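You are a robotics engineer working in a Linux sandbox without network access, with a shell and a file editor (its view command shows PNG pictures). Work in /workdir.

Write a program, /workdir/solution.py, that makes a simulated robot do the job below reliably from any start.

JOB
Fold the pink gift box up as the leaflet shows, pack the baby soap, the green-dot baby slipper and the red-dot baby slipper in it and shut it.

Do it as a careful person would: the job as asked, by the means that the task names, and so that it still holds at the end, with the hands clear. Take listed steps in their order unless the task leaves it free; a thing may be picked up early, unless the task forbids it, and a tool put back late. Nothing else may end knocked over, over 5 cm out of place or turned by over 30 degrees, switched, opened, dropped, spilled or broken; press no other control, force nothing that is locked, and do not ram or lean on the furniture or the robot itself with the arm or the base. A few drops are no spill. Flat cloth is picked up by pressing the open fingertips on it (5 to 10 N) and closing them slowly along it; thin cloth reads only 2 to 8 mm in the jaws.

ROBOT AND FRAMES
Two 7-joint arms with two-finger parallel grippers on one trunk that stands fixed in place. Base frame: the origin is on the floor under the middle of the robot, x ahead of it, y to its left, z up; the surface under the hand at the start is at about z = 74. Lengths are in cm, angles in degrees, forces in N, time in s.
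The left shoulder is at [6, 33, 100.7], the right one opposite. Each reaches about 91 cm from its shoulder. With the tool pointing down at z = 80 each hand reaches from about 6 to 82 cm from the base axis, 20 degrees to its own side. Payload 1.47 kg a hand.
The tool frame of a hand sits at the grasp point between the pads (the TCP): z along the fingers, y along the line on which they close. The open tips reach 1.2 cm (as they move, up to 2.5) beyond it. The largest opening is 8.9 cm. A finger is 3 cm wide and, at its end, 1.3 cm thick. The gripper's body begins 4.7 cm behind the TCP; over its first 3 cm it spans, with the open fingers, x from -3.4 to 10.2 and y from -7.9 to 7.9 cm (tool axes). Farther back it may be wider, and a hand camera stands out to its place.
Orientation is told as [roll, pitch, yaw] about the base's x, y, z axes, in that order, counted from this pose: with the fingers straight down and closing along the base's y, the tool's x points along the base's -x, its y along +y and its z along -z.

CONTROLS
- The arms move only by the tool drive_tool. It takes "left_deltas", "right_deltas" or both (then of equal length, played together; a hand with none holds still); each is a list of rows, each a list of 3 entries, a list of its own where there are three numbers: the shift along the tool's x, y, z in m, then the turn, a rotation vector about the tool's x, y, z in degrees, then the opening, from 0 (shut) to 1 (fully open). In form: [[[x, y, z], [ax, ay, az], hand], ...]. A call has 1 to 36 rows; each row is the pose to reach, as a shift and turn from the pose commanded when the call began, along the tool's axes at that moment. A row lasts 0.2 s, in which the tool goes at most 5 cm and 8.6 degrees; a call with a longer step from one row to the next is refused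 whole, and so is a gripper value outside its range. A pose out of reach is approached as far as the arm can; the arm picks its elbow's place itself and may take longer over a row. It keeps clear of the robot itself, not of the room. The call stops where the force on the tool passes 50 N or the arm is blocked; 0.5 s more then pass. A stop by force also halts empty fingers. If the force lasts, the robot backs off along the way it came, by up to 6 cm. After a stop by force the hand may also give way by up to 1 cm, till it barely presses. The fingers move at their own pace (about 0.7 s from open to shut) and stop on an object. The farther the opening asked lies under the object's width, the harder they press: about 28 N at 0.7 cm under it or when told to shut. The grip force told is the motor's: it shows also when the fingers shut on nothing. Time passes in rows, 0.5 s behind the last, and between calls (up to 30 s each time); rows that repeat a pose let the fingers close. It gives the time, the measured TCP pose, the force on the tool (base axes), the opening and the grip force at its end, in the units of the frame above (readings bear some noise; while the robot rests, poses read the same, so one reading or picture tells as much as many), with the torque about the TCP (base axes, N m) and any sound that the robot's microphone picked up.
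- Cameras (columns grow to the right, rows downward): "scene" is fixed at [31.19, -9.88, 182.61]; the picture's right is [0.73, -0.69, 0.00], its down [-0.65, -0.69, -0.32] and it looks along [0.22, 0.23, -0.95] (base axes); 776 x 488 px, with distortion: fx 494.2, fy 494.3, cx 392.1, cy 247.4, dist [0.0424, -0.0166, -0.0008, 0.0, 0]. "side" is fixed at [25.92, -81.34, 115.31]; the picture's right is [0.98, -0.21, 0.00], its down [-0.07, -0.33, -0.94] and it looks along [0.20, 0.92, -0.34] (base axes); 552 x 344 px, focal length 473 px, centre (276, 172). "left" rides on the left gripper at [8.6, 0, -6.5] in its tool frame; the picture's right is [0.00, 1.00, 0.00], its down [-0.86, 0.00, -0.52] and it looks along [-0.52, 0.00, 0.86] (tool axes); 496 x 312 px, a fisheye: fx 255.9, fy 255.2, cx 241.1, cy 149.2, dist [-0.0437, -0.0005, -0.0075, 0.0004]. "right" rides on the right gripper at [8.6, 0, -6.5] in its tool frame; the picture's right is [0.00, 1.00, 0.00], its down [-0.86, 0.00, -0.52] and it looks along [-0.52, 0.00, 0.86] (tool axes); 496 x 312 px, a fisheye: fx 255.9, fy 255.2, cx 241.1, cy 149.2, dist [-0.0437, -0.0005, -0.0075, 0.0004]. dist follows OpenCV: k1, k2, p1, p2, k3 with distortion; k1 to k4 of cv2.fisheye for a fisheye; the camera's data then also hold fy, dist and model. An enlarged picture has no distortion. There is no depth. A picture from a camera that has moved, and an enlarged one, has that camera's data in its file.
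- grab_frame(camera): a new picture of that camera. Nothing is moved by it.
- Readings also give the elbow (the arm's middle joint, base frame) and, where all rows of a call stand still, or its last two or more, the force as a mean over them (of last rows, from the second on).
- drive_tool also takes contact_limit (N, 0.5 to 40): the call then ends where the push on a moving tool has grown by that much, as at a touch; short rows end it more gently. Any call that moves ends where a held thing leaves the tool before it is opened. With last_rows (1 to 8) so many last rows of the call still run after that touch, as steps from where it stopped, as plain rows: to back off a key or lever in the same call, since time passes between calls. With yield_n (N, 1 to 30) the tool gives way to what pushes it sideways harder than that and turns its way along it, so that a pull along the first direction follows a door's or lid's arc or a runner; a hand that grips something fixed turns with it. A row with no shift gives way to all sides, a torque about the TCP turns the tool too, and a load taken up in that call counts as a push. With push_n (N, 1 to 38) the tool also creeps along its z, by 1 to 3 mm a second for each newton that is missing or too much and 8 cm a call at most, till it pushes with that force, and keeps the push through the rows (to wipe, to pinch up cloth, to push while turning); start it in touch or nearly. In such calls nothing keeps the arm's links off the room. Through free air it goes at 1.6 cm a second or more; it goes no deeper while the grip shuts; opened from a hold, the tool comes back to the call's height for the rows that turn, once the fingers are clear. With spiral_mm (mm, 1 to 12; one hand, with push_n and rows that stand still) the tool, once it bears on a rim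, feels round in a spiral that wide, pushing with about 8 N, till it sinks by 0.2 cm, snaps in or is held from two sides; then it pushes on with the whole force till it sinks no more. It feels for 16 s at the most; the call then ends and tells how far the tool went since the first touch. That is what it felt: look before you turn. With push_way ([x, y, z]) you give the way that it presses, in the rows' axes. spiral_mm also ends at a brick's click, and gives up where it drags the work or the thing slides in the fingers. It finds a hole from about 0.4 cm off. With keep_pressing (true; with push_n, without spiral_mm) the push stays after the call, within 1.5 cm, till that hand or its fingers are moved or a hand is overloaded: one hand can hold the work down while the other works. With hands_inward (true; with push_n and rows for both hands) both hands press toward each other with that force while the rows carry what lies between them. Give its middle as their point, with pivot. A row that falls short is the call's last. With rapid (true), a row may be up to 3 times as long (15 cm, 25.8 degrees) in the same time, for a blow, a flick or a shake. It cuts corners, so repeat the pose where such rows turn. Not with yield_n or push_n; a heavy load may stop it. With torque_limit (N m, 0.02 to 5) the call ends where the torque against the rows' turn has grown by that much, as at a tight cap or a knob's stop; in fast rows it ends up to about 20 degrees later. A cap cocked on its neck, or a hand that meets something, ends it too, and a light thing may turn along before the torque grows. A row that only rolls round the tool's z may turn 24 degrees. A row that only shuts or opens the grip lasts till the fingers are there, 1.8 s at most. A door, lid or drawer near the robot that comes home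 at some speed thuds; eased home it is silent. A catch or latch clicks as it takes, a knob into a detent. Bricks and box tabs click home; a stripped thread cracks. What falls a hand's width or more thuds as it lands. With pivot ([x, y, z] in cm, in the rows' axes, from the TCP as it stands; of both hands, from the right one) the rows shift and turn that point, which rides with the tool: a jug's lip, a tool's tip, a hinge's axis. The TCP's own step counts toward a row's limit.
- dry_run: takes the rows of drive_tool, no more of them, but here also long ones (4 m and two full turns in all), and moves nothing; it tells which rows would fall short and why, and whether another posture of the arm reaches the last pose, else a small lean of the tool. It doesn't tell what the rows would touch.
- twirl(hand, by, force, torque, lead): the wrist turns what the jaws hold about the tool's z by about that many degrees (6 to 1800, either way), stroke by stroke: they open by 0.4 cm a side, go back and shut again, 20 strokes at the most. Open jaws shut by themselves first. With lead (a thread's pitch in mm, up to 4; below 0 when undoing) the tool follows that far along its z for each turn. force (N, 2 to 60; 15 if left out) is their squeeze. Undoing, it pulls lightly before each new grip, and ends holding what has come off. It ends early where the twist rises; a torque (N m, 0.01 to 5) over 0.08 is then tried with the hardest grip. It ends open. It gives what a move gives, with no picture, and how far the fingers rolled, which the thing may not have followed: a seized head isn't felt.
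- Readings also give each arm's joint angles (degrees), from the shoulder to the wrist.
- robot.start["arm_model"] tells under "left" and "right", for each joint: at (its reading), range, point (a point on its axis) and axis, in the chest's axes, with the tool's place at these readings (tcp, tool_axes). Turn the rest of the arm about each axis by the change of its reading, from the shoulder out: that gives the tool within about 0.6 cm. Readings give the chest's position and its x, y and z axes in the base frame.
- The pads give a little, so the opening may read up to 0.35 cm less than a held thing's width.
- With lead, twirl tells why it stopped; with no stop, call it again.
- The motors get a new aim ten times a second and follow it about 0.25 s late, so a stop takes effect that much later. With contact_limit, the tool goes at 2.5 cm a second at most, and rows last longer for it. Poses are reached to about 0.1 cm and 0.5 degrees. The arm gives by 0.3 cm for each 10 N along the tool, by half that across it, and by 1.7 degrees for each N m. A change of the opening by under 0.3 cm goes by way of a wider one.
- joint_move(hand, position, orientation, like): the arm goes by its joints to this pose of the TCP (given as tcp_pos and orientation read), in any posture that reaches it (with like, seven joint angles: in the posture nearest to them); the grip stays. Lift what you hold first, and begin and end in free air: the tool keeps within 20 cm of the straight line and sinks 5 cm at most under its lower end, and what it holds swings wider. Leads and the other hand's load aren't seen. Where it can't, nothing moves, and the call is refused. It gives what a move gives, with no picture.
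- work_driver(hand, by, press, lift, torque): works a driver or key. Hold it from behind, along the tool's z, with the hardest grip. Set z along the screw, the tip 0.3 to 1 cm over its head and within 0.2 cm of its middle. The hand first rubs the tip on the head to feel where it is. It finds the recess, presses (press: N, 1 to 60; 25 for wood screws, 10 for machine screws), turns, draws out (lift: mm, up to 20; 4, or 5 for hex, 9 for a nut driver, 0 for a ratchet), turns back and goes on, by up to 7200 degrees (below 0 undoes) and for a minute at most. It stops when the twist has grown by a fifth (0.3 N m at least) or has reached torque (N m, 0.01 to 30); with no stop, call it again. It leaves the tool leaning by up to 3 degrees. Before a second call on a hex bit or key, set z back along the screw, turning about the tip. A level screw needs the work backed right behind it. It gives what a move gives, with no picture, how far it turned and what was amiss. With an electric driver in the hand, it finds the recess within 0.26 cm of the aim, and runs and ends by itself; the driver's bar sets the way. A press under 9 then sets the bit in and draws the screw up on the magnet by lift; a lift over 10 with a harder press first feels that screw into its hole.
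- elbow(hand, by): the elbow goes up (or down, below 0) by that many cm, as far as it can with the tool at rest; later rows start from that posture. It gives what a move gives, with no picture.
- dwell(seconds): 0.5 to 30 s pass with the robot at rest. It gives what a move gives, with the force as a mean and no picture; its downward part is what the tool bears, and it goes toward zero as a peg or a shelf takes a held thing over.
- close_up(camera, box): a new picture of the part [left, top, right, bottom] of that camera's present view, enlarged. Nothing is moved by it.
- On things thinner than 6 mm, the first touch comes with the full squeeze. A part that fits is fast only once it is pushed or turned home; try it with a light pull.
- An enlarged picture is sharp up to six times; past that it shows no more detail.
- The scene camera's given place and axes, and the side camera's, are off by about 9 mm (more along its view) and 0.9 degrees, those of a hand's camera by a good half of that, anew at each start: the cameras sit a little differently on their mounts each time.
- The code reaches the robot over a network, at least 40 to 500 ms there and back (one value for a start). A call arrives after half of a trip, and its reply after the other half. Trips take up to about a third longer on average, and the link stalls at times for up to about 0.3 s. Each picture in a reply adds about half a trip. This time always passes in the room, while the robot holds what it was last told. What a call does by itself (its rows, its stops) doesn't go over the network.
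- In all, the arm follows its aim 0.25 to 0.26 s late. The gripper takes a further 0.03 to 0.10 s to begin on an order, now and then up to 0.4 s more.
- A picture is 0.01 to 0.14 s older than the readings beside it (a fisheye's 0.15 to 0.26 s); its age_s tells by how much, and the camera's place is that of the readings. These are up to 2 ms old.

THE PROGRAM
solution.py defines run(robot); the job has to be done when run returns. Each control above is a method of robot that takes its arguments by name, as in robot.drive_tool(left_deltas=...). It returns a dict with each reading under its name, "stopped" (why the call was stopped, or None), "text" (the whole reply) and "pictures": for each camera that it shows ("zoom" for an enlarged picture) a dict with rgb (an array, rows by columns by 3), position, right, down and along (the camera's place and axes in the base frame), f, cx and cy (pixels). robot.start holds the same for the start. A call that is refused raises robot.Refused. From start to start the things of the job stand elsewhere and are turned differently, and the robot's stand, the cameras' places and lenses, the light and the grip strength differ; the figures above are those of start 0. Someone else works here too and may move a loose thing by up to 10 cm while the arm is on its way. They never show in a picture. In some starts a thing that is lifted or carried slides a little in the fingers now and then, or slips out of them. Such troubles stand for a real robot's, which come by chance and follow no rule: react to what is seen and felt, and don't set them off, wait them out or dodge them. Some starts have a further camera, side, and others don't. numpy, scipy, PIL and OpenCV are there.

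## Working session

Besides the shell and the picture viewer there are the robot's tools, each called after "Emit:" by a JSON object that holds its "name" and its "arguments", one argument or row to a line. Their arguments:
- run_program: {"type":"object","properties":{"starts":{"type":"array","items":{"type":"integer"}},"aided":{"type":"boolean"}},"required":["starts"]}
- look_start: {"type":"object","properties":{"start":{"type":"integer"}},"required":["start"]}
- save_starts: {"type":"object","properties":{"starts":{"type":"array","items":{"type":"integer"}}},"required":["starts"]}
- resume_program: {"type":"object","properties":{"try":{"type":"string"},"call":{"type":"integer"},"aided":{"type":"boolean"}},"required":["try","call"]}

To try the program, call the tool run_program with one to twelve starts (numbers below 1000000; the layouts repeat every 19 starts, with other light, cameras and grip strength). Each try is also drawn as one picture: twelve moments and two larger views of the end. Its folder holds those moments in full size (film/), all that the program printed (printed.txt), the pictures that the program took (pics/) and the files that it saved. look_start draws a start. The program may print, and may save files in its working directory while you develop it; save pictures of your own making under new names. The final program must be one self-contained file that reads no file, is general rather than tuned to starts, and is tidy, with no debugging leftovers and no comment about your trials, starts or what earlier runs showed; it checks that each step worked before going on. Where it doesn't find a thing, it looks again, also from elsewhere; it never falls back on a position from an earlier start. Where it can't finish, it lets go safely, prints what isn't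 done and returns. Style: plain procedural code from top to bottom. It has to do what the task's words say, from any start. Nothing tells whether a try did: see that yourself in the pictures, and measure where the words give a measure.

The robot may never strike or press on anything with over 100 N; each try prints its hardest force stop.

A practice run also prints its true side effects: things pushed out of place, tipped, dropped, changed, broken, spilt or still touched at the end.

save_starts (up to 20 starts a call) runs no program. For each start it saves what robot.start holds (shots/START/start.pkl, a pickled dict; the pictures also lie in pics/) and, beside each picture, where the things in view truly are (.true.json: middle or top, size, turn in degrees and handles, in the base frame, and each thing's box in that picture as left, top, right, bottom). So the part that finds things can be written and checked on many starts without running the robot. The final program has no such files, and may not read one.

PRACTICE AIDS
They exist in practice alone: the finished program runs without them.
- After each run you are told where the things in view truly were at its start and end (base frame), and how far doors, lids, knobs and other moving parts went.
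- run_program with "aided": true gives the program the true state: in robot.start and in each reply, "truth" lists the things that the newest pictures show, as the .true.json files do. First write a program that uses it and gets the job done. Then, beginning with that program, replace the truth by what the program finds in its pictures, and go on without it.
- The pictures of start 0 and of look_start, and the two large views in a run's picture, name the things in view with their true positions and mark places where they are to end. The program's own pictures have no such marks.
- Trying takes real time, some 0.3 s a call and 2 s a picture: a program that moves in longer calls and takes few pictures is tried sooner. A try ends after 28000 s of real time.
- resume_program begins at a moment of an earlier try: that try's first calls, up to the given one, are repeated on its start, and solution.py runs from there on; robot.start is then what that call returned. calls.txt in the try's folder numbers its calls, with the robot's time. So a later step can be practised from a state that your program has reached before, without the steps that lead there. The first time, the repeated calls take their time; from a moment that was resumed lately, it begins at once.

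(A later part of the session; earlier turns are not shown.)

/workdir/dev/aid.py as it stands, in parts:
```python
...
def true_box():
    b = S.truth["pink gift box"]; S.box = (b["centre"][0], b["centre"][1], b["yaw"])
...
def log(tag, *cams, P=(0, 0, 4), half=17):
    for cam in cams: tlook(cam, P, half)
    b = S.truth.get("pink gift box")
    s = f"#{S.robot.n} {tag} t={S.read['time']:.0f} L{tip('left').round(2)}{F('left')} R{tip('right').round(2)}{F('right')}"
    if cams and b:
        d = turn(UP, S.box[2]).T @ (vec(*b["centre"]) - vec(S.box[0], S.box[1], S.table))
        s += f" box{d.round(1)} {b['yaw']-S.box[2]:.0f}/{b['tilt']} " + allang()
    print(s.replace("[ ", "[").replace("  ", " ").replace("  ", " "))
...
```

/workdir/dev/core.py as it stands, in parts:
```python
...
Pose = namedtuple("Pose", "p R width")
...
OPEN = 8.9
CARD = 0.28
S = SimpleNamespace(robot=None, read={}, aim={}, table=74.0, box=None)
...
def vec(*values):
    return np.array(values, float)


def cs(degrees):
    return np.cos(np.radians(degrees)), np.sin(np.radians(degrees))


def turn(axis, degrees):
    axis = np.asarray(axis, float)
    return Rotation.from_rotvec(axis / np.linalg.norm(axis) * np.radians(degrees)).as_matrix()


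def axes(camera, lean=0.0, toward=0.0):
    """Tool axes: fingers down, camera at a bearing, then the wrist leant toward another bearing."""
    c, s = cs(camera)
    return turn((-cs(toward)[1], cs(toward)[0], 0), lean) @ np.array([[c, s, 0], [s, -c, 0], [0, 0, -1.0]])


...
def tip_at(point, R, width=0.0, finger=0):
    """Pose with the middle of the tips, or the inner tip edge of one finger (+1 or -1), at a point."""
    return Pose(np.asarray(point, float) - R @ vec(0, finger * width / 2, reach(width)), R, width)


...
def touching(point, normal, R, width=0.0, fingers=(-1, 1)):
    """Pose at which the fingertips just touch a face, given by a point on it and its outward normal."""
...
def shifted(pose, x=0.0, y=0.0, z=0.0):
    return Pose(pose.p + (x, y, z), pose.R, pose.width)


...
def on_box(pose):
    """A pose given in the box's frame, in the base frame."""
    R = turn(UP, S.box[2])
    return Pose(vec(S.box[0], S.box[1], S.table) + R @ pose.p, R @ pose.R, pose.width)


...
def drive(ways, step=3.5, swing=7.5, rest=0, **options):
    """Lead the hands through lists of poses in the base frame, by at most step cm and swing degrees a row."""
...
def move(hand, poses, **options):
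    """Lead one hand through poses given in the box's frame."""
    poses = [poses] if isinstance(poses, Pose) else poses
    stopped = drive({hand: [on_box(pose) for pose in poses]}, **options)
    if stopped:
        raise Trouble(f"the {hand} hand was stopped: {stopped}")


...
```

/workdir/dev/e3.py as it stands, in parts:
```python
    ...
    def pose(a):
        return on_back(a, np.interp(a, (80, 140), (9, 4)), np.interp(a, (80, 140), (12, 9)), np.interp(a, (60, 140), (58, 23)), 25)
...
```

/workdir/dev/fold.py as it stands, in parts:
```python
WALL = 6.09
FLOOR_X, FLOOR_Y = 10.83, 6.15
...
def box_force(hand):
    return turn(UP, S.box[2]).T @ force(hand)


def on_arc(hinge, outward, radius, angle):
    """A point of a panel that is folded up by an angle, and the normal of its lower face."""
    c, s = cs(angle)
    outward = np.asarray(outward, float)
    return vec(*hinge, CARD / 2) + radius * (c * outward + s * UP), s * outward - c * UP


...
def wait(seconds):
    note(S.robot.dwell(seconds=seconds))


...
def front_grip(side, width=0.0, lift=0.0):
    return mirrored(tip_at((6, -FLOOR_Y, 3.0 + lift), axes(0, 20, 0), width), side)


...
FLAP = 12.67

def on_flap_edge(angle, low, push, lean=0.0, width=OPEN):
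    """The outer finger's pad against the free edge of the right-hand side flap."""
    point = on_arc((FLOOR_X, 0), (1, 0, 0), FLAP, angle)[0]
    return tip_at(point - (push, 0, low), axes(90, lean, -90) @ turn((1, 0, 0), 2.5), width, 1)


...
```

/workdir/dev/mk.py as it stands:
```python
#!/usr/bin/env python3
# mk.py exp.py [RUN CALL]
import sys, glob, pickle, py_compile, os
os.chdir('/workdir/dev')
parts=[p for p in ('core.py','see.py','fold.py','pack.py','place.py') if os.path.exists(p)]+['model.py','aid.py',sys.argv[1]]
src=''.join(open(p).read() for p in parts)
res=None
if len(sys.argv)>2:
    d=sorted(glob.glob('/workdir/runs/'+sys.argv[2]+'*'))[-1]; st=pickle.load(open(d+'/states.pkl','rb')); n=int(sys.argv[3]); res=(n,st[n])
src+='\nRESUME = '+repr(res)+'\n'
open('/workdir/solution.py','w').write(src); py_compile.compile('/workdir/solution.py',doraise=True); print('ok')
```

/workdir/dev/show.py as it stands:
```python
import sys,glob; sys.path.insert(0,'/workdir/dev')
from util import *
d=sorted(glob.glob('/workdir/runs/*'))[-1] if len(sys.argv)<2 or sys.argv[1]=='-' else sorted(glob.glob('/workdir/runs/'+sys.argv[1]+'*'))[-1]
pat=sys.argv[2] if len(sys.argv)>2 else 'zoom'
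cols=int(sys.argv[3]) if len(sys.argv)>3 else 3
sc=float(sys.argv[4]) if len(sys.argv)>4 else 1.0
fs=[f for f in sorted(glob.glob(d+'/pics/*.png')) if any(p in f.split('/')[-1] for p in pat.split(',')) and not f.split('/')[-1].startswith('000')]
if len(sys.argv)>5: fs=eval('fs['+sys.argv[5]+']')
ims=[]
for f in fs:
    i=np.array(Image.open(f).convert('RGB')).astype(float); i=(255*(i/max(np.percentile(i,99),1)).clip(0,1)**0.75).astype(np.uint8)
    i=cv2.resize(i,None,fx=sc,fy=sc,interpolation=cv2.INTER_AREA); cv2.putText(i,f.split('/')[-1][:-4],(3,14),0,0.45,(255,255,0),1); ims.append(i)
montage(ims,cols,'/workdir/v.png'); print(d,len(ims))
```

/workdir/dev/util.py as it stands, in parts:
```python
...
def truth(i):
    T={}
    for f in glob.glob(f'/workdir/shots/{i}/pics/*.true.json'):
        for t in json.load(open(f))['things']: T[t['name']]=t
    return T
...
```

Emit:
{"name": "resume_program", "arguments": {
  "try": "041_start10",
  "call": 65,
  "aided": true
}}

```text
start 10: the program ran to its end; ended at 205 s after 19 calls; force stops 0; side effects: gift front is still touched; picture: runs/042_start10/film.png
truly, at the start (base frame, cm): pink gift box middle [45.3, 6.1, 74.1], turned -95.0 degrees; baby soap middle [54.7, 40.9, 75.2], turned -145.0 degrees; pink gift box inside top [45.7, 6.1, 74.3], turned -95.0 degrees; green-dot baby slipper middle [39.3, 36.2, 75.6], turned -107.0 degrees; red-dot baby slipper middle [48.8, -22.9, 75.6], turned -85.0 degrees; pink gift box left inner wall middle [47.1, 26.7, 74.1], turned to 0.0 degrees (shut 90.0, open 0.0); pink gift box right outer wall middle [44.1, -7.7, 74.1], turned to 0.0 degrees (shut 90.0, open 0.0); pink gift box right wall top middle [43.7, -11.1, 74.1], turned to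 0.0 degrees (shut 90.0, open 0.0); pink gift box left wall top middle [46.8, 23.3, 74.1], turned to 0.0 degrees (shut 90.0, open 0.0); pink gift box right inner wall middle [43.5, -14.4, 74.1], turned to 0.0 degrees (shut 90.0, open 0.0); pink gift box right back ear middle [53.1, -7.9, 74.1], turned to 0.0 degrees (shut 90.0, open 0.0); pink gift box left front ear middle [37.4, 20.1, 74.1], turned to -0.0 degrees (shut 90.0, open 0.0); pink gift box left outer wall middle [46.5, 20.0, 74.1], turned to 0.0 degrees (shut 90.0, open 0.0); pink gift box right front ear middle [35.1, -6.2, 74.1], turned to -0.0 degrees (shut 90.0, open 0.0); pink gift box back wall middle [54.5, 5.3, 74.1], turned to -0.0 degrees (shut 90.0, open 0.0); pink gift box right lid wing middle [62.5, -7.4, 74.1], turned to 0.0 degrees (shut 90.0, open 0.0)
truly, at the end (base frame, cm): pink gift box middle [45.4, 6.3, 74.2], turned -95.0 degrees; baby soap middle [54.7, 40.9, 75.2], turned -145.0 degrees; pink gift box inside top [45.8, 6.2, 74.3], turned -95.0 degrees; green-dot baby slipper middle [39.3, 36.2, 75.6], turned -107.0 degrees; red-dot baby slipper middle [48.8, -22.9, 75.6], turned -85.0 degrees; pink gift box front wall middle [39.2, 6.8, 77.2], turned to 89.7 degrees (shut 90.0, open 0.0); pink gift box left front ear middle [40.5, 20.0, 77.1], turned to 0.0 degrees (shut 90.0, open 0.0); pink gift box left outer wall middle [46.7, 20.1, 74.2], turned to 0.1 degrees (shut 90.0, open 0.0); pink gift box right lid wing middle [54.5, -6.6, 85.7], turned to 1.3 degrees (shut 90.0, open 0.0); pink gift box left wall top middle [47.0, 23.5, 74.2], turned to -0.2 degrees (shut 90.0, open 0.0); pink gift box right front ear middle [40.9, -4.3, 77.1], turned to 79.6 degrees (shut 90.0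, open 0.0); pink gift box right back ear middle [49.0, -5.1, 77.8], turned to 78.7 degrees (shut 90.0, open 0.0); pink gift box back wall middle [52.5, 5.6, 77.0], turned to 70.1 degrees (shut 90.0, open 0.0); pink gift box right wall top middle [43.8, -10.9, 74.2], turned to -0.5 degrees (shut 90.0, open 0.0); pink gift box left back ear middle [53.8, 18.8, 76.9], turned to -0.9 degrees (shut 90.0, open 0.0); pink gift box right inner wall middle [43.5, -14.3, 74.2], turned to -0.6 degrees (shut 90.0, open 0.0)
truly, parts that move: pink gift box left inner wall turns from 90 (shut) to 0 (open) degrees: 0 at the start, 0 to 0 on the way, 0 at the end; pink gift box right outer wall turns from 90 (shut) to 0 (open) degrees: 0 at the start, -0.1 to 0.6 on the way, 0.5 at the end; pink gift box right wall top turns from 90 (shut) to 0 (open) degrees: 0 at the start, -0.5 to 0 on the way, -0.5 at the end; pink gift box left wall top turns from 90 (shut) to 0 (open) degrees: 0 at the start, -0.2 to 0 on the way, -0.2 at the end; pink gift box right inner wall turns from 90 (shut) to 0 (open) degrees: 0 at the start, -0.6 to 0 on the way, -0.6 at the end; pink gift box right back ear turns from 90 (shut) to 0 (open) degrees: 0 at the start, 0 to 78.8 on the way, 78.7 at the end; pink gift box left front ear turns from 90 (shut) to 0 (open) degrees: -0 at the start, -0 to -0 on the way, 0 at the end; pink gift box left outer wall turns from 90 (shut) to 0 (open) degrees: 0 at the start, 0 to 0.4 on the way, 0.1 at the end
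#69 pre0.40 t=176 L[-5.86 -6.09 2.91][0. -0.1 4.3] R[18.85 0.12 0.17][4.1 -0.4 5.4]
#70 pre0.68 t=178 L[-6. -6.12 2.92][-2.5 -0.2 5.5] R[18.73 0.14 0.19][6.3 0.2 3.8]
#73 up t=183 L[-5.92 -6.11 2.88][-0.2 -0.5 4. ] R[16.73 -0.09 6.16][0.4 -0.6 -0.2] box[-0.2 0.1 0.2] 0/0 back=70 front=90 Lbear=-1 Rbear=79 Rfear=79 Rwing=1
#76 hover t=187 L[-5.86 -6.07 2.87][0.8 -0.1 5.3] R[19.95 0.09 0.46][-0. 0.3 -0.6] box[-0.2 0.1 0.2] 0/0 back=70 front=90 Lbear=-1 Rbear=79 Rfear=79 Rwing=1
#78 36 t=192 L[-5.85 -6.07 2.87][0.9 -1. 5.5] R[16.23 -0.12 5.97][0.1 -0.9 -0.5] box[-0.2 0.1 0.2] 0/0 back=70 front=90 Lbear=-1 Rbear=79 Rfear=80 Rwing=1
#80 95 t=196 L[-5.84 -6.06 2.87][0.9 -0.4 5.2] R[7.55 -0.01 10.33][0.3 -0.4 -0.4] box[-0.2 0.1 0.2] 0/0 back=70 front=90 Lbear=-1 Rbear=79 Rfear=80 Rwing=1
#82 95 t=201 L[-5.84 -6.07 2.87][1.1 0.2 4.3] R[7.58 0. 10.33][0.1 0.1 0. ] box[-0.2 0.1 0.2] 0/0 back=70 front=90 Lbear=-1 Rbear=79 Rfear=80 Rwing=1
#84 rest t=205 L[-5.85 -6.06 2.87][0.7 0.5 3.5] R[17.75 -0.01 13.56][-0. -0.8 0. ] box[-0.2 0.1 0.2] 0/0 back=70 front=90 Lbear=-1 Rbear=79 Rfear=80 Rwing=1
```

```bash
cd /workdir; grep -h "pre\|up" runs/037*/printed.txt runs/036*/printed.txt | cut -c1-200; python3 dev/show.py - zoom 2 1.0 0:2
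```

```text
#11 pre0.40 t=29 L[-2.98 9.88 0.94][-0.8 -2. 18.4] R[5.98 -7.65 0.19][-0.6 -3.3 2.9]
#12 pre0.79 t=30 L[-2.99 10.02 0.92][-0.2 0.4 16.7] R[6.06 -7.44 0.17][1.8 -8.7 4.3]
#14 up t=37 L[-3.03 10.05 0.93][-0.6 2. 16.2] R[6.11 -4.12 10.48][ 3.4 -10. 4.5] box[0.2 1.3 3.4] 1/32 back=31 front=7 lid=1
/workdir/runs/042_start10 2
```

View /workdir/v.png

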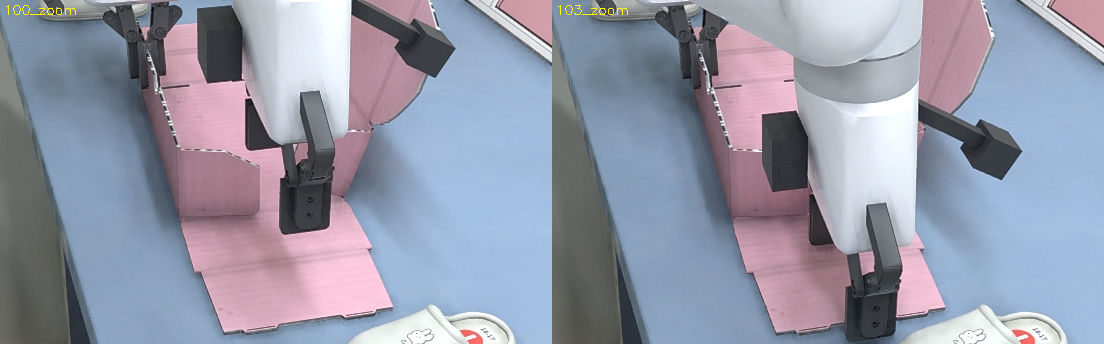

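```bash
cd /workdir/dev; cat > e6.py <<'E'


def main():
    R = axes(90, 2.5, 0)
    for depth, z in ((0.5, 0), (0.9, 0), (0.9, 0.08), (0.9, 0.16), (0.9, 0.25), (0.9, 0.4), (0.9, 0.6), (0.9, 1.0), (1.0, 2.0)):
        move("right", tip_at((23.5 - depth, 0, z - 0.05), R, OPEN, 1), step=0.1, rest=2)
        log(f"{depth} {z}", "side", P=(22, 0, 0.5), half=4)
        print({k: (v["now"], v["centre"]) for k, v in S.truth.items() if k.startswith("right") and "wall" in k})
E
python3 mk.py e6.py 042 68
```

```text
ok
```

Emit:
{"name": "resume_program", "arguments": {
  "try": "042_start10",
  "call": 68,
  "aided": true
}}

```text
start 10: the program ran to its end; ended at 199 s after 19 calls; force stops 0; side effects: gift front is still touched; gift right inner is still touched; picture: runs/043_start10/film.png
truly, at the start (base frame, cm): pink gift box middle [45.3, 6.1, 74.1], turned -95.0 degrees; baby soap middle [54.7, 40.9, 75.2], turned -145.0 degrees; pink gift box inside top [45.7, 6.1, 74.3], turned -95.0 degrees; green-dot baby slipper middle [39.3, 36.2, 75.6], turned -107.0 degrees; red-dot baby slipper middle [48.8, -22.9, 75.6], turned -85.0 degrees; pink gift box left inner wall middle [47.1, 26.7, 74.1], turned to 0.0 degrees (shut 90.0, open 0.0); pink gift box right outer wall middle [44.1, -7.7, 74.1], turned to 0.0 degrees (shut 90.0, open 0.0); pink gift box right wall top middle [43.7, -11.1, 74.1], turned to 0.0 degrees (shut 90.0, open 0.0); pink gift box left wall top middle [46.8, 23.3, 74.1], turned to 0.0 degrees (shut 90.0, open 0.0); pink gift box right inner wall middle [43.5, -14.4, 74.1], turned to 0.0 degrees (shut 90.0, open 0.0); pink gift box right back ear middle [53.1, -7.9, 74.1], turned to 0.0 degrees (shut 90.0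, open 0.0); pink gift box left front ear middle [37.4, 20.1, 74.1], turned to -0.0 degrees (shut 90.0, open 0.0); pink gift box left outer wall middle [46.5, 20.0, 74.1], turned to 0.0 degrees (shut 90.0, open 0.0); pink gift box right front ear middle [35.1, -6.2, 74.1], turned to -0.0 degrees (shut 90.0, open 0.0); pink gift box back wall middle [54.5, 5.3, 74.1], turned to -0.0 degrees (shut 90.0, open 0.0); pink gift box right lid wing middle [62.5, -7.4, 74.1], turned to 0.0 degrees (shut 90.0, open 0.0)
truly, at the end (base frame, cm): pink gift box middle [45.3, 6.6, 74.1], turned -95.0 degrees; baby soap middle [54.7, 40.9, 75.2], turned -145.0 degrees; pink gift box inside top [45.7, 6.6, 74.3], turned -95.0 degrees; green-dot baby slipper middle [39.3, 36.2, 75.6], turned -107.0 degrees; red-dot baby slipper middle [48.8, -22.9, 75.6], turned -85.0 degrees; pink gift box right inner wall middle [43.6, -13.8, 75.3], turned to 4.7 degrees (shut 90.0, open 0.0); pink gift box right wall top middle [43.8, -10.6, 74.6], turned to 5.0 degrees (shut 90.0, open 0.0); pink gift box right outer wall middle [44.1, -7.2, 74.3], turned to 3.4 degrees (shut 90.0, open 0.0); pink gift box front wall middle [39.2, 7.1, 77.2], turned to 90.0 degrees (shut 90.0, open 0.0); pink gift box left front ear middle [40.4, 20.3, 77.1], turned to 0.0 degrees (shut 90.0, open 0.0); pink gift box right front ear middle [41.0, -4.0, 77.1], turned to 79.4 degrees (shut 90.0, open 0.0); pink gift box right back ear middle [49.0, -4.8, 77.8], turned to 78.7 degrees (shut 90.0, open 0.0); pink gift box left outer wall middle [46.5, 20.5, 74.2], turned to 0.1 degrees (shut 90.0, open 0.0); pink gift box left wall top middle [46.8, 23.8, 74.2], turned to -0.2 degrees (shut 90.0, open 0.0); pink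 gift box right lid wing middle [54.5, -6.2, 85.7], turned to 1.3 degrees (shut 90.0, open 0.0); pink gift box back wall middle [52.5, 6.0, 77.0], turned to 70.2 degrees (shut 90.0, open 0.0)
truly, parts that move: pink gift box left inner wall turns from 90 (shut) to 0 (open) degrees: 0 at the start, 0 to 0 on the way, 0 at the end; pink gift box right outer wall turns from 90 (shut) to 0 (open) degrees: 0 at the start, 0 to 3.6 on the way, 3.4 at the end; pink gift box right wall top turns from 90 (shut) to 0 (open) degrees: 0 at the start, 0 to 5 on the way, 5 at the end; pink gift box left wall top turns from 90 (shut) to 0 (open) degrees: 0 at the start, -0.2 to 0 on the way, -0.2 at the end; pink gift box right inner wall turns from 90 (shut) to 0 (open) degrees: 0 at the start, 0 to 4.7 on the way, 4.7 at the end; pink gift box right back ear turns from 90 (shut) to 0 (open) degrees: 0 at the start, 0 to 78.8 on the way, 78.7 at the end; pink gift box left front ear turns from 90 (shut) to 0 (open) degrees: -0 at the start, -0 to -0 on the way, 0 at the end; pink gift box left outer wall turns from 90 (shut) to 0 (open) degrees: 0 at the start, 0 to 0.4 on the way, 0.1 at the end
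14.1, 74.2])}
#73 0.9 0 t=180 L[-6.09 -6.11 2.92][-4.4 -1. 5.4] R[18.53 0.09 0.19][8. 1.1 2.3] box[-0.5 0.1 0.1] 0/0 back=70 front=90 Lbear=-1 Rbear=79 Rfear=79 Rwing=1
{'right outer wall': (0.0, [44.2, -7.3, 74.2]), 'right wall top': (-0.0, [43.9, -10.7, 74.2]), 'right inner wall': (-0.0, [43.6, -14.0, 74.2])}
#75 0.9 0.08 t=183 L[-6.08 -6.12 2.91][-4.6 -0.7 5.9] R[18.52 0.09 0.19][7.4 0.8 2.7] box[-0.5 0.1 0.1] 0/0 back=70 front=90 Lbear=-1 Rbear=79 Rfear=79 Rwing=1
{'right outer wall': (0.0, [44.2, -7.3, 74.2]), 'right wall top': (-0.0, [43.9, -10.7, 74.2]), 'right inner wall': (-0.0, [43.6, -14.0, 74.2])}
#77 0.9 0.16 t=185 L[-6.09 -6.13 2.91][-4.4 -1.6 5.9] R[18.52 0.08 0.21][4.9 1. 0.7] box[-0.5 0.1 0.1] 0/0 back=70 front=90 Lbear=-1 Rbear=79 Rfear=79 Rwing=1
{'right outer wall': (0.1, [44.2, -7.3, 74.2]), 'right wall top': (-0.0, [43.9, -10.6, 74.2]), 'right inner wall': (-0.0, [43.6, -14.0, 74.2])}
#79 0.9 0.25 t=187 L[-6.08 -6.13 2.9 ][-4.5 -1.4 5.2] R[18.52 0.06 0.21][5.1 1.2 0.4] box[-0.5 0.1 0.1] 0/0 back=70 front=90 Lbear=-1 Rbear=79 Rfear=79 Rwing=1
{'right outer wall': (0.1, [44.2, -7.3, 74.2]), 'right wall top': (-0.0, [43.9, -10.6, 74.2]), 'right inner wall': (-0.0, [43.6, -14.0, 74.2])}
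#81 0.9 0.4 t=189 L[-6.09 -6.14 2.89][-4.8 -1.3 5.5] R[18.52 0.09 0.35][6.2 0.5 0.2] box[-0.5 0.1 0.1] 0/0 back=70 front=90 Lbear=-1 Rbear=79 Rfear=79 Rwing=1
{'right outer wall': (0.4, [44.2, -7.3, 74.2]), 'right wall top': (0.4, [43.9, -10.6, 74.2]), 'right inner wall': (0.3, [43.6, -13.9, 74.3])}
#83 0.9 0.6 t=192 L[-6.1 -6.15 2.89][-4.7 -1.9 5.2] R[18.48 0.11 0.59][6.2 0.9 0.3] box[-0.5 0.1 0.1] 0/0 back=70 front=90 Lbear=-1 Rbear=79 Rfear=79 Rinner=1 Rwing=1 Router=1 Rtop=1
{'right outer wall': (0.9, [44.2, -7.2, 74.2]), 'right wall top': (1.1, [43.9, -10.6, 74.3]), 'right inner wall': (1.0, [43.6, -13.9, 74.4])}
#85 0.9 1.0 t=194 L[-6.11 -6.16 2.88][-4.6 -1.8 5.8] R[18.45 0.05 0.95][5.8 1. 0.1] box[-0.5 -0. 0.1] 0/0 back=70 front=90 Lbear=-1 Rbear=79 Rfear=79 Rinner=2 Rwing=1 Router=2 Rtop=2
{'right outer wall': (1.5, [44.1, -7.2, 74.2]), 'right wall top': (2.2, [43.9, -10.6, 74.3]), 'right inner wall': (2.1, [43.6, -13.9, 74.7])}
#87 1.0 2.0 t=198 L[-6.1 -6.16 2.87][-4.5 -1.8 4.9] R[18.32 0.06 1.98][4.6 0.8 0.6] box[-0.5 -0. 0.1] 0/0 back=70 front=90 Lbear=-1 Rbear=79 Rfear=79 Rinner=5 Rwing=1 Router=4 Rtop=5
{'right outer wall': (3.5, [44.1, -7.2, 74.3]), 'right wall top': (4.9, [43.8, -10.6, 74.6]), 'right inner wall': (4.7, [43.6, -13.8, 75.3])}
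```

```bash
cd /workdir/dev; cat >> fold.py <<'E'


def tipped(pose, angle):
    """A pose that rides with the box as its right-hand end is tipped up about the left-hand crease."""
    R, crease = turn((0, 1, 0), -angle), vec(-FLOOR_X, 0, 0)
    return Pose(crease + R @ (pose.p - crease), R @ pose.R, pose.width)
E
cat > e5.py <<'E'


def main():
    P = (14, 0, 4)
    move("right", on_flap_edge(0, -0.3, -1.0))
    move("left", [tipped(front_grip(-1), 4.5)], swing=1.5, rest=2)
    log("tipped", "side", P=P, half=12)
    print({k: v["centre"] for k, v in S.truth.items() if k.startswith("right") and "wall" in k})
    depth = 0.3
    for _ in range(5):
        move("right", on_flap_edge(0, -0.3, depth), step=0.3, rest=2)
        missing = 4 - box_force("right")[0]
        log(f"pre{depth:.2f}")
        if missing < 0.8: break
        depth += min(missing / 8, 0.5)
    ways = {"left": [on_box(tipped(front_grip(-1, 0, -0.2), a)) for a in (3, 1.5, 0)], "right": [on_box(on_flap_edge(a, 2.0, depth + 0.1)) for a in (12, 14, 16)]}
    print(drive(ways, step=0.3))
    log("16", "side", P=P, half=12)
    for s in ((24, 2, depth + 0.2, 8), (32, 2, depth + 0.2, 16), (40, 2, depth + 0.1, 23), (50, 2.1, 0.6, 28, 8), (65, 2.3, 0.3, 28, 6), (80, 2.4, 0, 28, 4.5), (95, 2.4, 0, 28, 4)):
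        move("right", on_flap_edge(*s), step=0.6, rest=1)
        log(f"{s[0]}", "side", P=P, half=12)
    wait(3)
    move("right", [on_flap_edge(*s) for s in ((75, 2.4, 0, 28, 7), (55, 2.1, -0.3, 28, 7), (42, 1, -1, 28, 7), (42, -5, -1, 28, 7))], step=2)
    log("rest", "side", P=P, half=12)
E
python3 mk.py e5.py 042 68
```

```text
ok
```

Emit:
{"name": "resume_program", "arguments": {
  "try": "042_start10",
  "call": 68,
  "aided": true
}}

```text
start 10: the program ran to its end; ended at 215 s after 28 calls; force stops 0; side effects: gift front is still touched; picture: runs/044_start10/film.png
truly, at the start (base frame, cm): pink gift box middle [45.3, 6.1, 74.1], turned -95.0 degrees; baby soap middle [54.7, 40.9, 75.2], turned -145.0 degrees; pink gift box inside top [45.7, 6.1, 74.3], turned -95.0 degrees; green-dot baby slipper middle [39.3, 36.2, 75.6], turned -107.0 degrees; red-dot baby slipper middle [48.8, -22.9, 75.6], turned -85.0 degrees; pink gift box left inner wall middle [47.1, 26.7, 74.1], turned to 0.0 degrees (shut 90.0, open 0.0); pink gift box right outer wall middle [44.1, -7.7, 74.1], turned to 0.0 degrees (shut 90.0, open 0.0); pink gift box right wall top middle [43.7, -11.1, 74.1], turned to 0.0 degrees (shut 90.0, open 0.0); pink gift box left wall top middle [46.8, 23.3, 74.1], turned to 0.0 degrees (shut 90.0, open 0.0); pink gift box right inner wall middle [43.5, -14.4, 74.1], turned to 0.0 degrees (shut 90.0, open 0.0); pink gift box right back ear middle [53.1, -7.9, 74.1], turned to 0.0 degrees (shut 90.0, open 0.0); pink gift box left front ear middle [37.4, 20.1, 74.1], turned to -0.0 degrees (shut 90.0, open 0.0); pink gift box left outer wall middle [46.5, 20.0, 74.1], turned to 0.0 degrees (shut 90.0, open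 0.0); pink gift box right front ear middle [35.1, -6.2, 74.1], turned to -0.0 degrees (shut 90.0, open 0.0); pink gift box back wall middle [54.5, 5.3, 74.1], turned to -0.0 degrees (shut 90.0, open 0.0); pink gift box right lid wing middle [62.5, -7.4, 74.1], turned to 0.0 degrees (shut 90.0, open 0.0)
truly, at the end (base frame, cm): pink gift box middle [45.3, 6.4, 74.2], turned -95.0 degrees; baby soap middle [54.7, 40.9, 75.2], turned -145.0 degrees; pink gift box inside top [45.7, 6.4, 74.3], turned -95.0 degrees; green-dot baby slipper middle [39.3, 36.2, 75.6], turned -107.0 degrees; red-dot baby slipper middle [48.8, -22.9, 75.6], turned -85.0 degrees; pink gift box front wall middle [39.2, 6.9, 77.2], turned to 89.9 degrees (shut 90.0, open 0.0); pink gift box left front ear middle [40.4, 20.1, 77.1], turned to 0.0 degrees (shut 90.0, open 0.0); pink gift box left outer wall middle [46.5, 20.2, 74.2], turned to 0.7 degrees (shut 90.0, open 0.0); pink gift box right lid wing middle [54.5, -6.4, 85.6], turned to 1.2 degrees (shut 90.0, open 0.0); pink gift box left wall top middle [46.9, 23.6, 74.2], turned to 0.3 degrees (shut 90.0, open 0.0); pink gift box right front ear middle [40.9, -4.2, 77.1], turned to 79.5 degrees (shut 90.0, open 0.0); pink gift box right back ear middle [48.9, -5.0, 77.8], turned to 78.8 degrees (shut 90.0, open 0.0); pink gift box back wall middle [52.5, 5.8, 77.0], turned to 69.6 degrees (shut 90.0, open 0.0); pink gift box right wall top middle [43.8, -10.8, 74.2], turned to -0.2 degrees (shut 90.0, open 0.0); pink gift box left back ear middle [53.7, 18.9, 76.9], turned to -0.9 degrees (shut 90.0, open 0.0); pink gift box right inner wall middle [43.5, -14.1, 74.2], turned to -0.1 degrees (shut 90.0, open 0.0)
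truly, parts that move: pink gift box left inner wall turns from 90 (shut) to 0 (open) degrees: 0 at the start, 0 to 0 on the way, 0 at the end; pink gift box right outer wall turns from 90 (shut) to 0 (open) degrees: 0 at the start, -7.9 to 0.5 on the way, 0.4 at the end; pink gift box right wall top turns from 90 (shut) to 0 (open) degrees: 0 at the start, -0.2 to 1.4 on the way, -0.2 at the end; pink gift box left wall top turns from 90 (shut) to 0 (open) degrees: 0 at the start, -0.2 to 0.3 on the way, 0.3 at the end; pink gift box right inner wall turns from 90 (shut) to 0 (open) degrees: 0 at the start, -0.1 to 1.4 on the way, -0.1 at the end; pink gift box right back ear turns from 90 (shut) to 0 (open) degrees: 0 at the start, 0 to 81.6 on the way, 78.8 at the end; pink gift box left front ear turns from 90 (shut) to 0 (open) degrees: -0 at the start, -0 to -0 on the way, 0 at the end; pink gift box left outer wall turns from 90 (shut) to 0 (open) degrees: 0 at the start, 0 to 2 on the way, 0.7 at the end
#72 tipped t=176 L[-6.14 -6.15 3.3 ][1.2 0.2 -1.2] R[19.98 -0.03 0.64][-1.1 0. 2.3] box[-0.4 -0. 0.7] 0/2 back=70 front=89 Lbear=-1 Louter=2 Rbear=79 Rfear=79 Rinner=1 Rwing=1 Router=-8 Rtop=1
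{'right outer wall': [44.0, -7.3, 74.9], 'right wall top': [43.7, -10.7, 74.6], 'right inner wall': [43.4, -14.0, 74.4]}
#73 pre0.30 t=180 L[-6.17 -6.12 3.35][-1.1 -0. -0.6] R[18.74 0.04 0.63][1. 0. 1.4]
#74 pre0.67 t=182 L[-6.18 -6.11 3.3 ][-0.8 0. -0.8] R[18.43 0.03 0.67][1. -0.2 1.2]
#75 pre1.04 t=184 L[-6.22 -6.12 3.29][-1.6 -0. -1.3] R[18.24 0.07 0.62][2.2 -0.3 2.4]
#76 pre1.27 t=185 L[-6.22 -6.13 3.28][-2.1 -0.3 -1.6] R[17.96 0.04 0.63][2.1 0. 2.8]
#77 pre1.51 t=187 L[-6.22 -6.12 3.28][-1.8 -0.3 -2.2] R[17.74 0.02 0.64][2.4 0.3 3.3]
None
#79 16 t=189 L[-5.96 -6.12 2.95][-0.8 -0.9 3.1] R[16.8 -0.06 1.67][-0.2 0.7 0.4] box[-0.3 0.1 0.2] 0/0 back=70 front=90 Lbear=-1 Louter=1 Rbear=82 Rfear=83 Rwing=1
#81 24 t=192 L[-5.92 -6.12 2.94][-0.8 -0.3 3.1] R[16.08 -0.06 3.44][0.5 -0.5 -0.2] box[-0.3 0.1 0.2] 0/0 back=70 front=90 Lbear=-1 Louter=1 Rbear=79 Rfear=89 Rwing=1
#83 32 t=194 L[-5.91 -6.13 2.93][-1.2 0.2 2.9] R[15.1 -0.05 5.02][-0.2 1.3 0.1] box[-0.3 0.1 0.2] 0/0 back=70 front=90 Lbear=-1 Louter=1 Rbear=79 Rfear=101 Rwing=1
#85 40 t=196 L[-5.9 -6.13 2.93][-0.7 0. 2.7] R[14.24 -0.05 6.39][-0.2 0.3 -0.4] box[-0.3 0.1 0.2] 0/0 back=70 front=90 Lbear=-1 Louter=1 Rbear=79 Rfear=80 Rwing=1
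#87 50 t=199 L[-5.9 -6.13 2.92][-0.3 1. 2.5] R[14.38 -0.06 7.95][0.4 -1. -0.9] box[-0.3 0.1 0.2] 0/0 back=70 front=90 Lbear=-1 Louter=1 Rbear=79 Rfear=80 Rwing=1
#89 65 t=201 L[-5.9 -6.14 2.92][-0.4 -0.2 1.6] R[12.92 -0. 9.41][0.2 -0.5 0.4] box[-0.3 0.1 0.2] 0/0 back=70 front=90 Lbear=-1 Louter=1 Rbear=79 Rfear=80 Rwing=1
#91 80 t=204 L[-5.9 -6.14 2.91][-0.1 -0. 1.9] R[10.78 -0.19 10.3 ][0.6 0.6 -0.3] box[-0.3 0.1 0.2] 0/0 back=70 front=90 Lbear=-1 Louter=1 Rbear=79 Rfear=80 Rwing=1
#93 95 t=207 L[-5.93 -6.18 2.91][0.2 -0.5 3.9] R[7.72 -0.12 10.42][-0. 0.5 -0.1] box[-0.3 -0. 0.1] 0/0 back=70 front=90 Lbear=-1 Louter=1 Rbear=79 Rfear=80 Rwing=1
#96 rest t=214 L[-5.96 -6.18 2.9 ][0.2 0.3 4.8] R[17.83 0.06 13.54][0.5 0. 0.3] box[-0.3 -0. 0.2] 0/0 back=70 front=90 Lbear=-1 Rbear=79 Rfear=80 Rwing=1
```

```bash
cd /workdir; python3 dev/show.py - zoom 2 1.0 0:2
```

```text
/workdir/runs/044_start10 2
```

View /workdir/v.png

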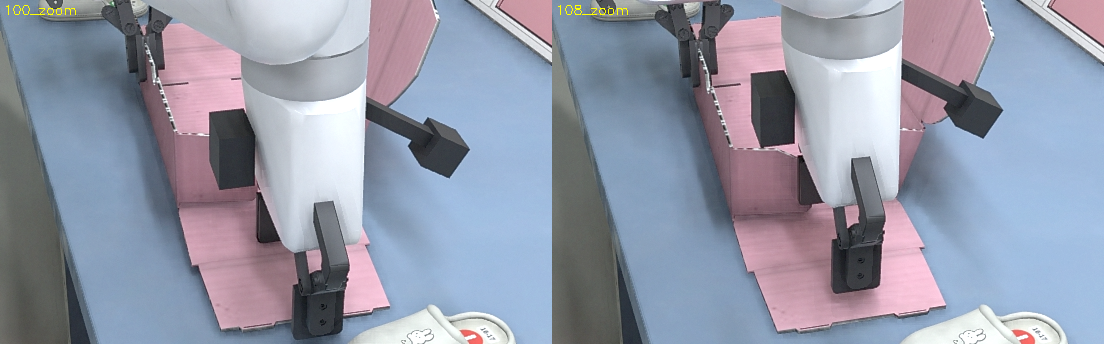

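```bash
cd /workdir/dev; python3 - <<'E'
s=open('fold.py').read()
i=s.index('def on_flap_edge'); j=s.index('def tipped')
s=s[:i]+'''def side_axes(out, forward):
    """Fingers closing across the right-hand wall, with the wrist leant outward and to the front."""
    return turn((0, 1, 0), out) @ axes(90, forward, -90)


def on_flap_edge(angle, depth, out=18, forward=0, width=0.0):
    """The back of the inner finger against the free edge of the right-hand side flap."""
    R = side_axes(out, forward)
    point = on_arc((FLOOR_X, 0), (1, 0, 0), FLAP - depth, angle)[0]
    return tip_at(point + R @ vec(0, 1.33, 2.2), R, width, -1)


def on_inner_wall(x, z, width, out=0):
    """The inner finger's tip at a place in the cross-section of the right-hand side wall."""
    return tip_at((x, 0, z), side_axes(out, 28), width, -1)


'''+s[j:]
open('fold.py','w').write(s)
E
cat > e5.py <<'E'


def main():
    P = (14, 0, 4)
    start = on_flap_edge(13, -1.0)
    move("right", [tip_at((25, -2, 9), axes(10, 10, 0)), shifted(start, z=5), start])
    move("left", [tipped(front_grip(-1), 6.5)], swing=1.5, rest=2)
    log("tipped", "side", P=P, half=12)
    print({k: v["centre"] for k, v in S.truth.items() if k.startswith("right") and "wall" in k})
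    depth = 0.2
    for _ in range(5):
        move("right", on_flap_edge(13, depth), step=0.3, rest=2)
        missing = 3.5 - box_force("right")[0]
        log(f"pre{depth:.2f}")
        if missing < 0.8: break
        depth += min(missing / 8, 0.5)
    log("pre", "side", P=P, half=12)
    ways = {"left": [on_box(tipped(front_grip(-1, 0, -0.2), a)) for a in (4.4, 2.2, 0)], "right": [on_box(on_flap_edge(a, depth + 0.1)) for a in (15, 17, 19)]}
    print(drive(ways, step=0.3))
    log("19", "side", P=P, half=12)
    for s in ((26, depth + 0.2), (34, depth + 0.3), (42, depth + 0.3), (52, depth + 0.3, 18, 12), (65, depth + 0.3, 15, 28), (80, depth + 0.3, 10, 28), (95, depth + 0.3, 10, 28)):
        move("right", on_flap_edge(*s), step=0.6, rest=1)
        log(f"{s[0]}", "side", P=P, half=12)
E
python3 mk.py e5.py 041 65
```

```text
ok
```

Emit:
{"name": "resume_program", "arguments": {
  "try": "041_start10",
  "call": 65,
  "aided": true
}}

```text
start 10: the program ran to its end; ended at 201 s after 23 calls; force stops 0; side effects: gift front is still touched; gift right inner is still touched; picture: runs/045_start10/film.png
truly, at the start (base frame, cm): pink gift box middle [45.3, 6.1, 74.1], turned -95.0 degrees; baby soap middle [54.7, 40.9, 75.2], turned -145.0 degrees; pink gift box inside top [45.7, 6.1, 74.3], turned -95.0 degrees; green-dot baby slipper middle [39.3, 36.2, 75.6], turned -107.0 degrees; red-dot baby slipper middle [48.8, -22.9, 75.6], turned -85.0 degrees; pink gift box left inner wall middle [47.1, 26.7, 74.1], turned to 0.0 degrees (shut 90.0, open 0.0); pink gift box right outer wall middle [44.1, -7.7, 74.1], turned to 0.0 degrees (shut 90.0, open 0.0); pink gift box right wall top middle [43.7, -11.1, 74.1], turned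 to 0.0 degrees (shut 90.0, open 0.0); pink gift box left wall top middle [46.8, 23.3, 74.1], turned to 0.0 degrees (shut 90.0, open 0.0); pink gift box right inner wall middle [43.5, -14.4, 74.1], turned to 0.0 degrees (shut 90.0, open 0.0); pink gift box right back ear middle [53.1, -7.9, 74.1], turned to 0.0 degrees (shut 90.0, open 0.0); pink gift box left front ear middle [37.4, 20.1, 74.1], turned to -0.0 degrees (shut 90.0, open 0.0); pink gift box left outer wall middle [46.5, 20.0, 74.1], turned to 0.0 degrees (shut 90.0, open 0.0); pink gift box right front ear middle [35.1, -6.2, 74.1], turned to -0.0 degrees (shut 90.0, open 0.0); pink gift box back wall middle [54.5, 5.3, 74.1], turned to -0.0 degrees (shut 90.0, open 0.0); pink gift box right lid wing middle [62.5, -7.4, 74.1], turned to 0.0 degrees (shut 90.0, open 0.0)
truly, at the end (base frame, cm): pink gift box middle [45.4, 6.5, 74.2], turned -95.0 degrees; baby soap middle [54.7, 40.9, 75.2], turned -145.0 degrees; pink gift box inside top [45.8, 6.5, 74.3], turned -95.0 degrees; green-dot baby slipper middle [39.3, 36.2, 75.6], turned -107.0 degrees; red-dot baby slipper middle [48.8, -22.9, 75.6], turned -85.0 degrees; pink gift box right inner wall middle [44.6, -3.3, 83.8], turned to 6.9 degrees (shut 90.0, open 0.0); pink gift box right wall top middle [44.5, -4.2, 80.6], turned to 9.0 degrees (shut 90.0, open 0.0); pink gift box front wall middle [39.3, 7.0, 77.2], turned to 89.7 degrees (shut 90.0, open 0.0); pink gift box left front ear middle [40.4, 20.2, 77.1], turned to 0.0 degrees (shut 90.0, open 0.0); pink gift box right outer wall middle [44.5, -4.3, 77.2], turned to 90.4 degrees (shut 90.0, open 0.0); pink gift box right front ear middle [41.1, -3.7, 77.1], turned to 90.0 degrees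 (shut 90.0, open 0.0); pink gift box right back ear middle [49.1, -4.3, 77.8], turned to 91.1 degrees (shut 90.0, open 0.0); pink gift box right lid wing middle [54.6, -6.3, 85.7], turned to 1.3 degrees (shut 90.0, open 0.0); pink gift box left outer wall middle [46.6, 20.3, 74.2], turned to 0.7 degrees (shut 90.0, open 0.0); pink gift box left wall top middle [46.9, 23.7, 74.2], turned to 1.3 degrees (shut 90.0, open 0.0); pink gift box back wall middle [52.6, 5.9, 77.0], turned to 70.2 degrees (shut 90.0, open 0.0)
truly, parts that move: pink gift box left inner wall turns from 90 (shut) to 0 (open) degrees: 0 at the start, 0 to 0.2 on the way, 0.2 at the end; pink gift box right outer wall turns from 90 (shut) to 0 (open) degrees: 0 at the start, 0 to 90.4 on the way, 90.4 at the end; pink gift box right wall top turns from 90 (shut) to 0 (open) degrees: 0 at the start, 0 to 14.5 on the way, 9 at the end; pink gift box left wall top turns from 90 (shut) to 0 (open) degrees: 0 at the start, -0.2 to 2.8 on the way, 1.3 at the end; pink gift box right inner wall turns from 90 (shut) to 0 (open) degrees: 0 at the start, 0 to 13.2 on the way, 6.9 at the end; pink gift box right back ear turns from 90 (shut) to 0 (open) degrees: 0 at the start, 0 to 91.1 on the way, 91.1 at the end; pink gift box left front ear turns from 90 (shut) to 0 (open) degrees: -0 at the start, -0 to -0 on the way, 0 at the end; pink gift box left outer wall turns from 90 (shut) to 0 (open) degrees: 0 at the start, 0 to 2.1 on the way, 0.7 at the end
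#69 tipped t=174 L[-6.37 -6.02 3.65][1.5 -0.4 4.1] R[24.79 0.06 0.57][-0.7 -0.2 0.1] box[-0.5 0.2 1.4] 0/5 back=70 front=90 Lbear=-1 Louter=2 Ltop=3 Rbear=79 Rfear=79 Rwing=1
{'right outer wall': [44.2, -7.2, 76.6], 'right wall top': [43.9, -10.5, 76.9], 'right inner wall': [43.6, -13.9, 77.2]}
#70 pre0.20 t=177 L[-6.39 -6.01 3.64][1.2 -0.7 3.9] R[23.47 -0.07 0.37][-0.1 0.2 -0.1]
#71 pre0.65 t=179 L[-6.54 -5.98 3.61][-1.3 -0.5 3.2] R[23.26 0.02 0.36][2.8 0.2 0.3]
#72 pre t=179 L[-6.54 -5.98 3.61][-1.3 -0.5 3.2] R[23.26 0.02 0.36][2.8 0.2 0.3] box[-0.7 0.1 1.4] 0/5 back=70 front=90 Lbear=-1 Louter=2 Ltop=3 Rbear=79 Rfear=79 Rwing=1
None
#74 19 t=182 L[-6.15 -6.08 2.9 ][-1.9 0.4 4.8] R[22.75 -0.04 1.49][2.6 0.1 0.5] box[-0.6 0.1 0.1] 0/0 back=70 front=90 Lbear=-1 Louter=1 Ltop=1 Rbear=79 Rfear=79 Rinner=7 Rwing=1 Router=12 Rtop=8
#76 26 t=184 L[-6.16 -6.1 2.89][-2.4 -0.2 4.6] R[22.03 -0.02 2.74][4.3 -0.2 0.6] box[-0.6 0.1 0.2] 0/0 back=70 front=90 Lbear=-1 Louter=1 Ltop=1 Rbear=79 Rfear=79 Rinner=12 Rwing=1 Router=14 Rtop=13
#78 34 t=186 L[-6.15 -6.1 2.89][-1.9 -1.1 5.4] R[21.19 -0.05 4.08][2.2 0.5 0.5] box[-0.5 0.2 0.2] 0/0 back=70 front=89 Lbear=-1 Louter=1 Ltop=1 Rbear=79 Rfear=80 Rinner=13 Rwing=1 Router=20 Rtop=14
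#80 42 t=189 L[-6.13 -6.1 2.89][-1.9 -0.6 3. ] R[20.27 0. 5.35][1.5 1.4 0.2] box[-0.5 0.2 0.2] 0/0 back=70 front=89 Lbear=-1 Ltop=1 Rbear=79 Rfear=82 Rinner=13 Rwing=1 Router=28 Rtop=14
#82 52 t=191 L[-6.08 -6.08 2.88][-0.6 1. 4. ] R[18.66 0.52 6.82][0.2 -0.6 -1.3] box[-0.5 0.2 0.2] 0/0 back=70 front=90 Lbear=-1 Ltop=1 Rbear=79 Rfear=86 Rinner=9 Rwing=1 Router=43 Rtop=10
#84 65 t=194 L[-6.03 -6.08 2.88][-2.4 -0.1 4.3] R[16.57 1.08 8.5 ][0.7 -0.3 0.4] box[-0.4 0.1 0.2] 0/0 back=70 front=90 Lbear=-1 Ltop=1 Rbear=79 Rfear=87 Rinner=6 Rwing=1 Router=59 Rtop=7
#86 80 t=197 L[-5.99 -6.06 2.88][-1.1 -0.4 4.7] R[13.68 1.02 9.56][0.8 0.1 0.3] box[-0.4 0.1 0.2] 0/0 back=70 front=90 Lbear=-1 Ltop=1 Rbear=83 Rfear=88 Rinner=6 Rwing=1 Router=75 Rtop=6
#88 95 t=200 L[-6.02 -6.05 2.89][-2.1 -0.1 5. ] R[10.85 1.02 9.55][1.6 0.7 -1.3] box[-0.4 0.1 0.2] 0/0 back=70 front=90 Lbear=-1 Ltop=1 Rbear=91 Rfear=90 Rinner=7 Rwing=1 Router=90 Rtop=9
```

```bash
cd /workdir/dev; python3 - <<'E'
s=open('fold.py').read()
i=s.index('def on_inner_wall'); j=s.index('def tipped')
s=s[:i]+'''def on_inner_wall(angle, width, out, radius=4.4):
    """The inner finger on the right-hand inner wall, which is rolled over from upright by an angle."""
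    c, s = cs(angle)
    hinge = vec(FLOOR_X, 0, WALL + CARD / 2) + 0.68 * vec(-cs(angle / 2)[1], 0, cs(angle / 2)[0])
    normal = vec(c, 0, s)
    return touching(hinge + radius * vec(-s, 0, c) + normal * CARD / 2, normal, side_axes(out, 28), width, (-1,))


'''+s[j:]
open('fold.py','w').write(s)
E
cat > e7.py <<'E'


def main():
    P = (10, 0, 4)
    true_box()
    move("right", [on_inner_wall(18, w, 10) for w in (0, 1.5, 3, 4.5, 6, 7.2)], step=1, rest=1)
    for s in ((40, 7.2, 10), (65, 7.2, 10), (90, 7.2, 10), (105, 6.6, 10), (120, 5.9, 8), (135, 4.8, 5), (150, 3.6, 2), (162, 2.6, 0), (172, 1.8, 0)):
        move("right", on_inner_wall(*s), step=0.7, rest=2)
        log(f"{s[0]}", "side", P=P, half=10); print(S.read["right_width"], S.read["right_gripper_force"])
    last = on_inner_wall(180, 0.96, 0)
    move("right", last._replace(width=0), step=0.7, rest=4)
    log("shut", "side", P=P, half=10); print(S.read["right_width"], S.read["right_gripper_force"], S.read["text"][-300:])
    move("right", last._replace(width=4), rest=4)
    log("open", "side", P=P, half=10)
    move("right", shifted(last._replace(width=4), y=-4, z=9))
    log("away", "side", "scene", P=P, half=10)
E
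python3 mk.py e7.py 045 88
```

```text
ok
```

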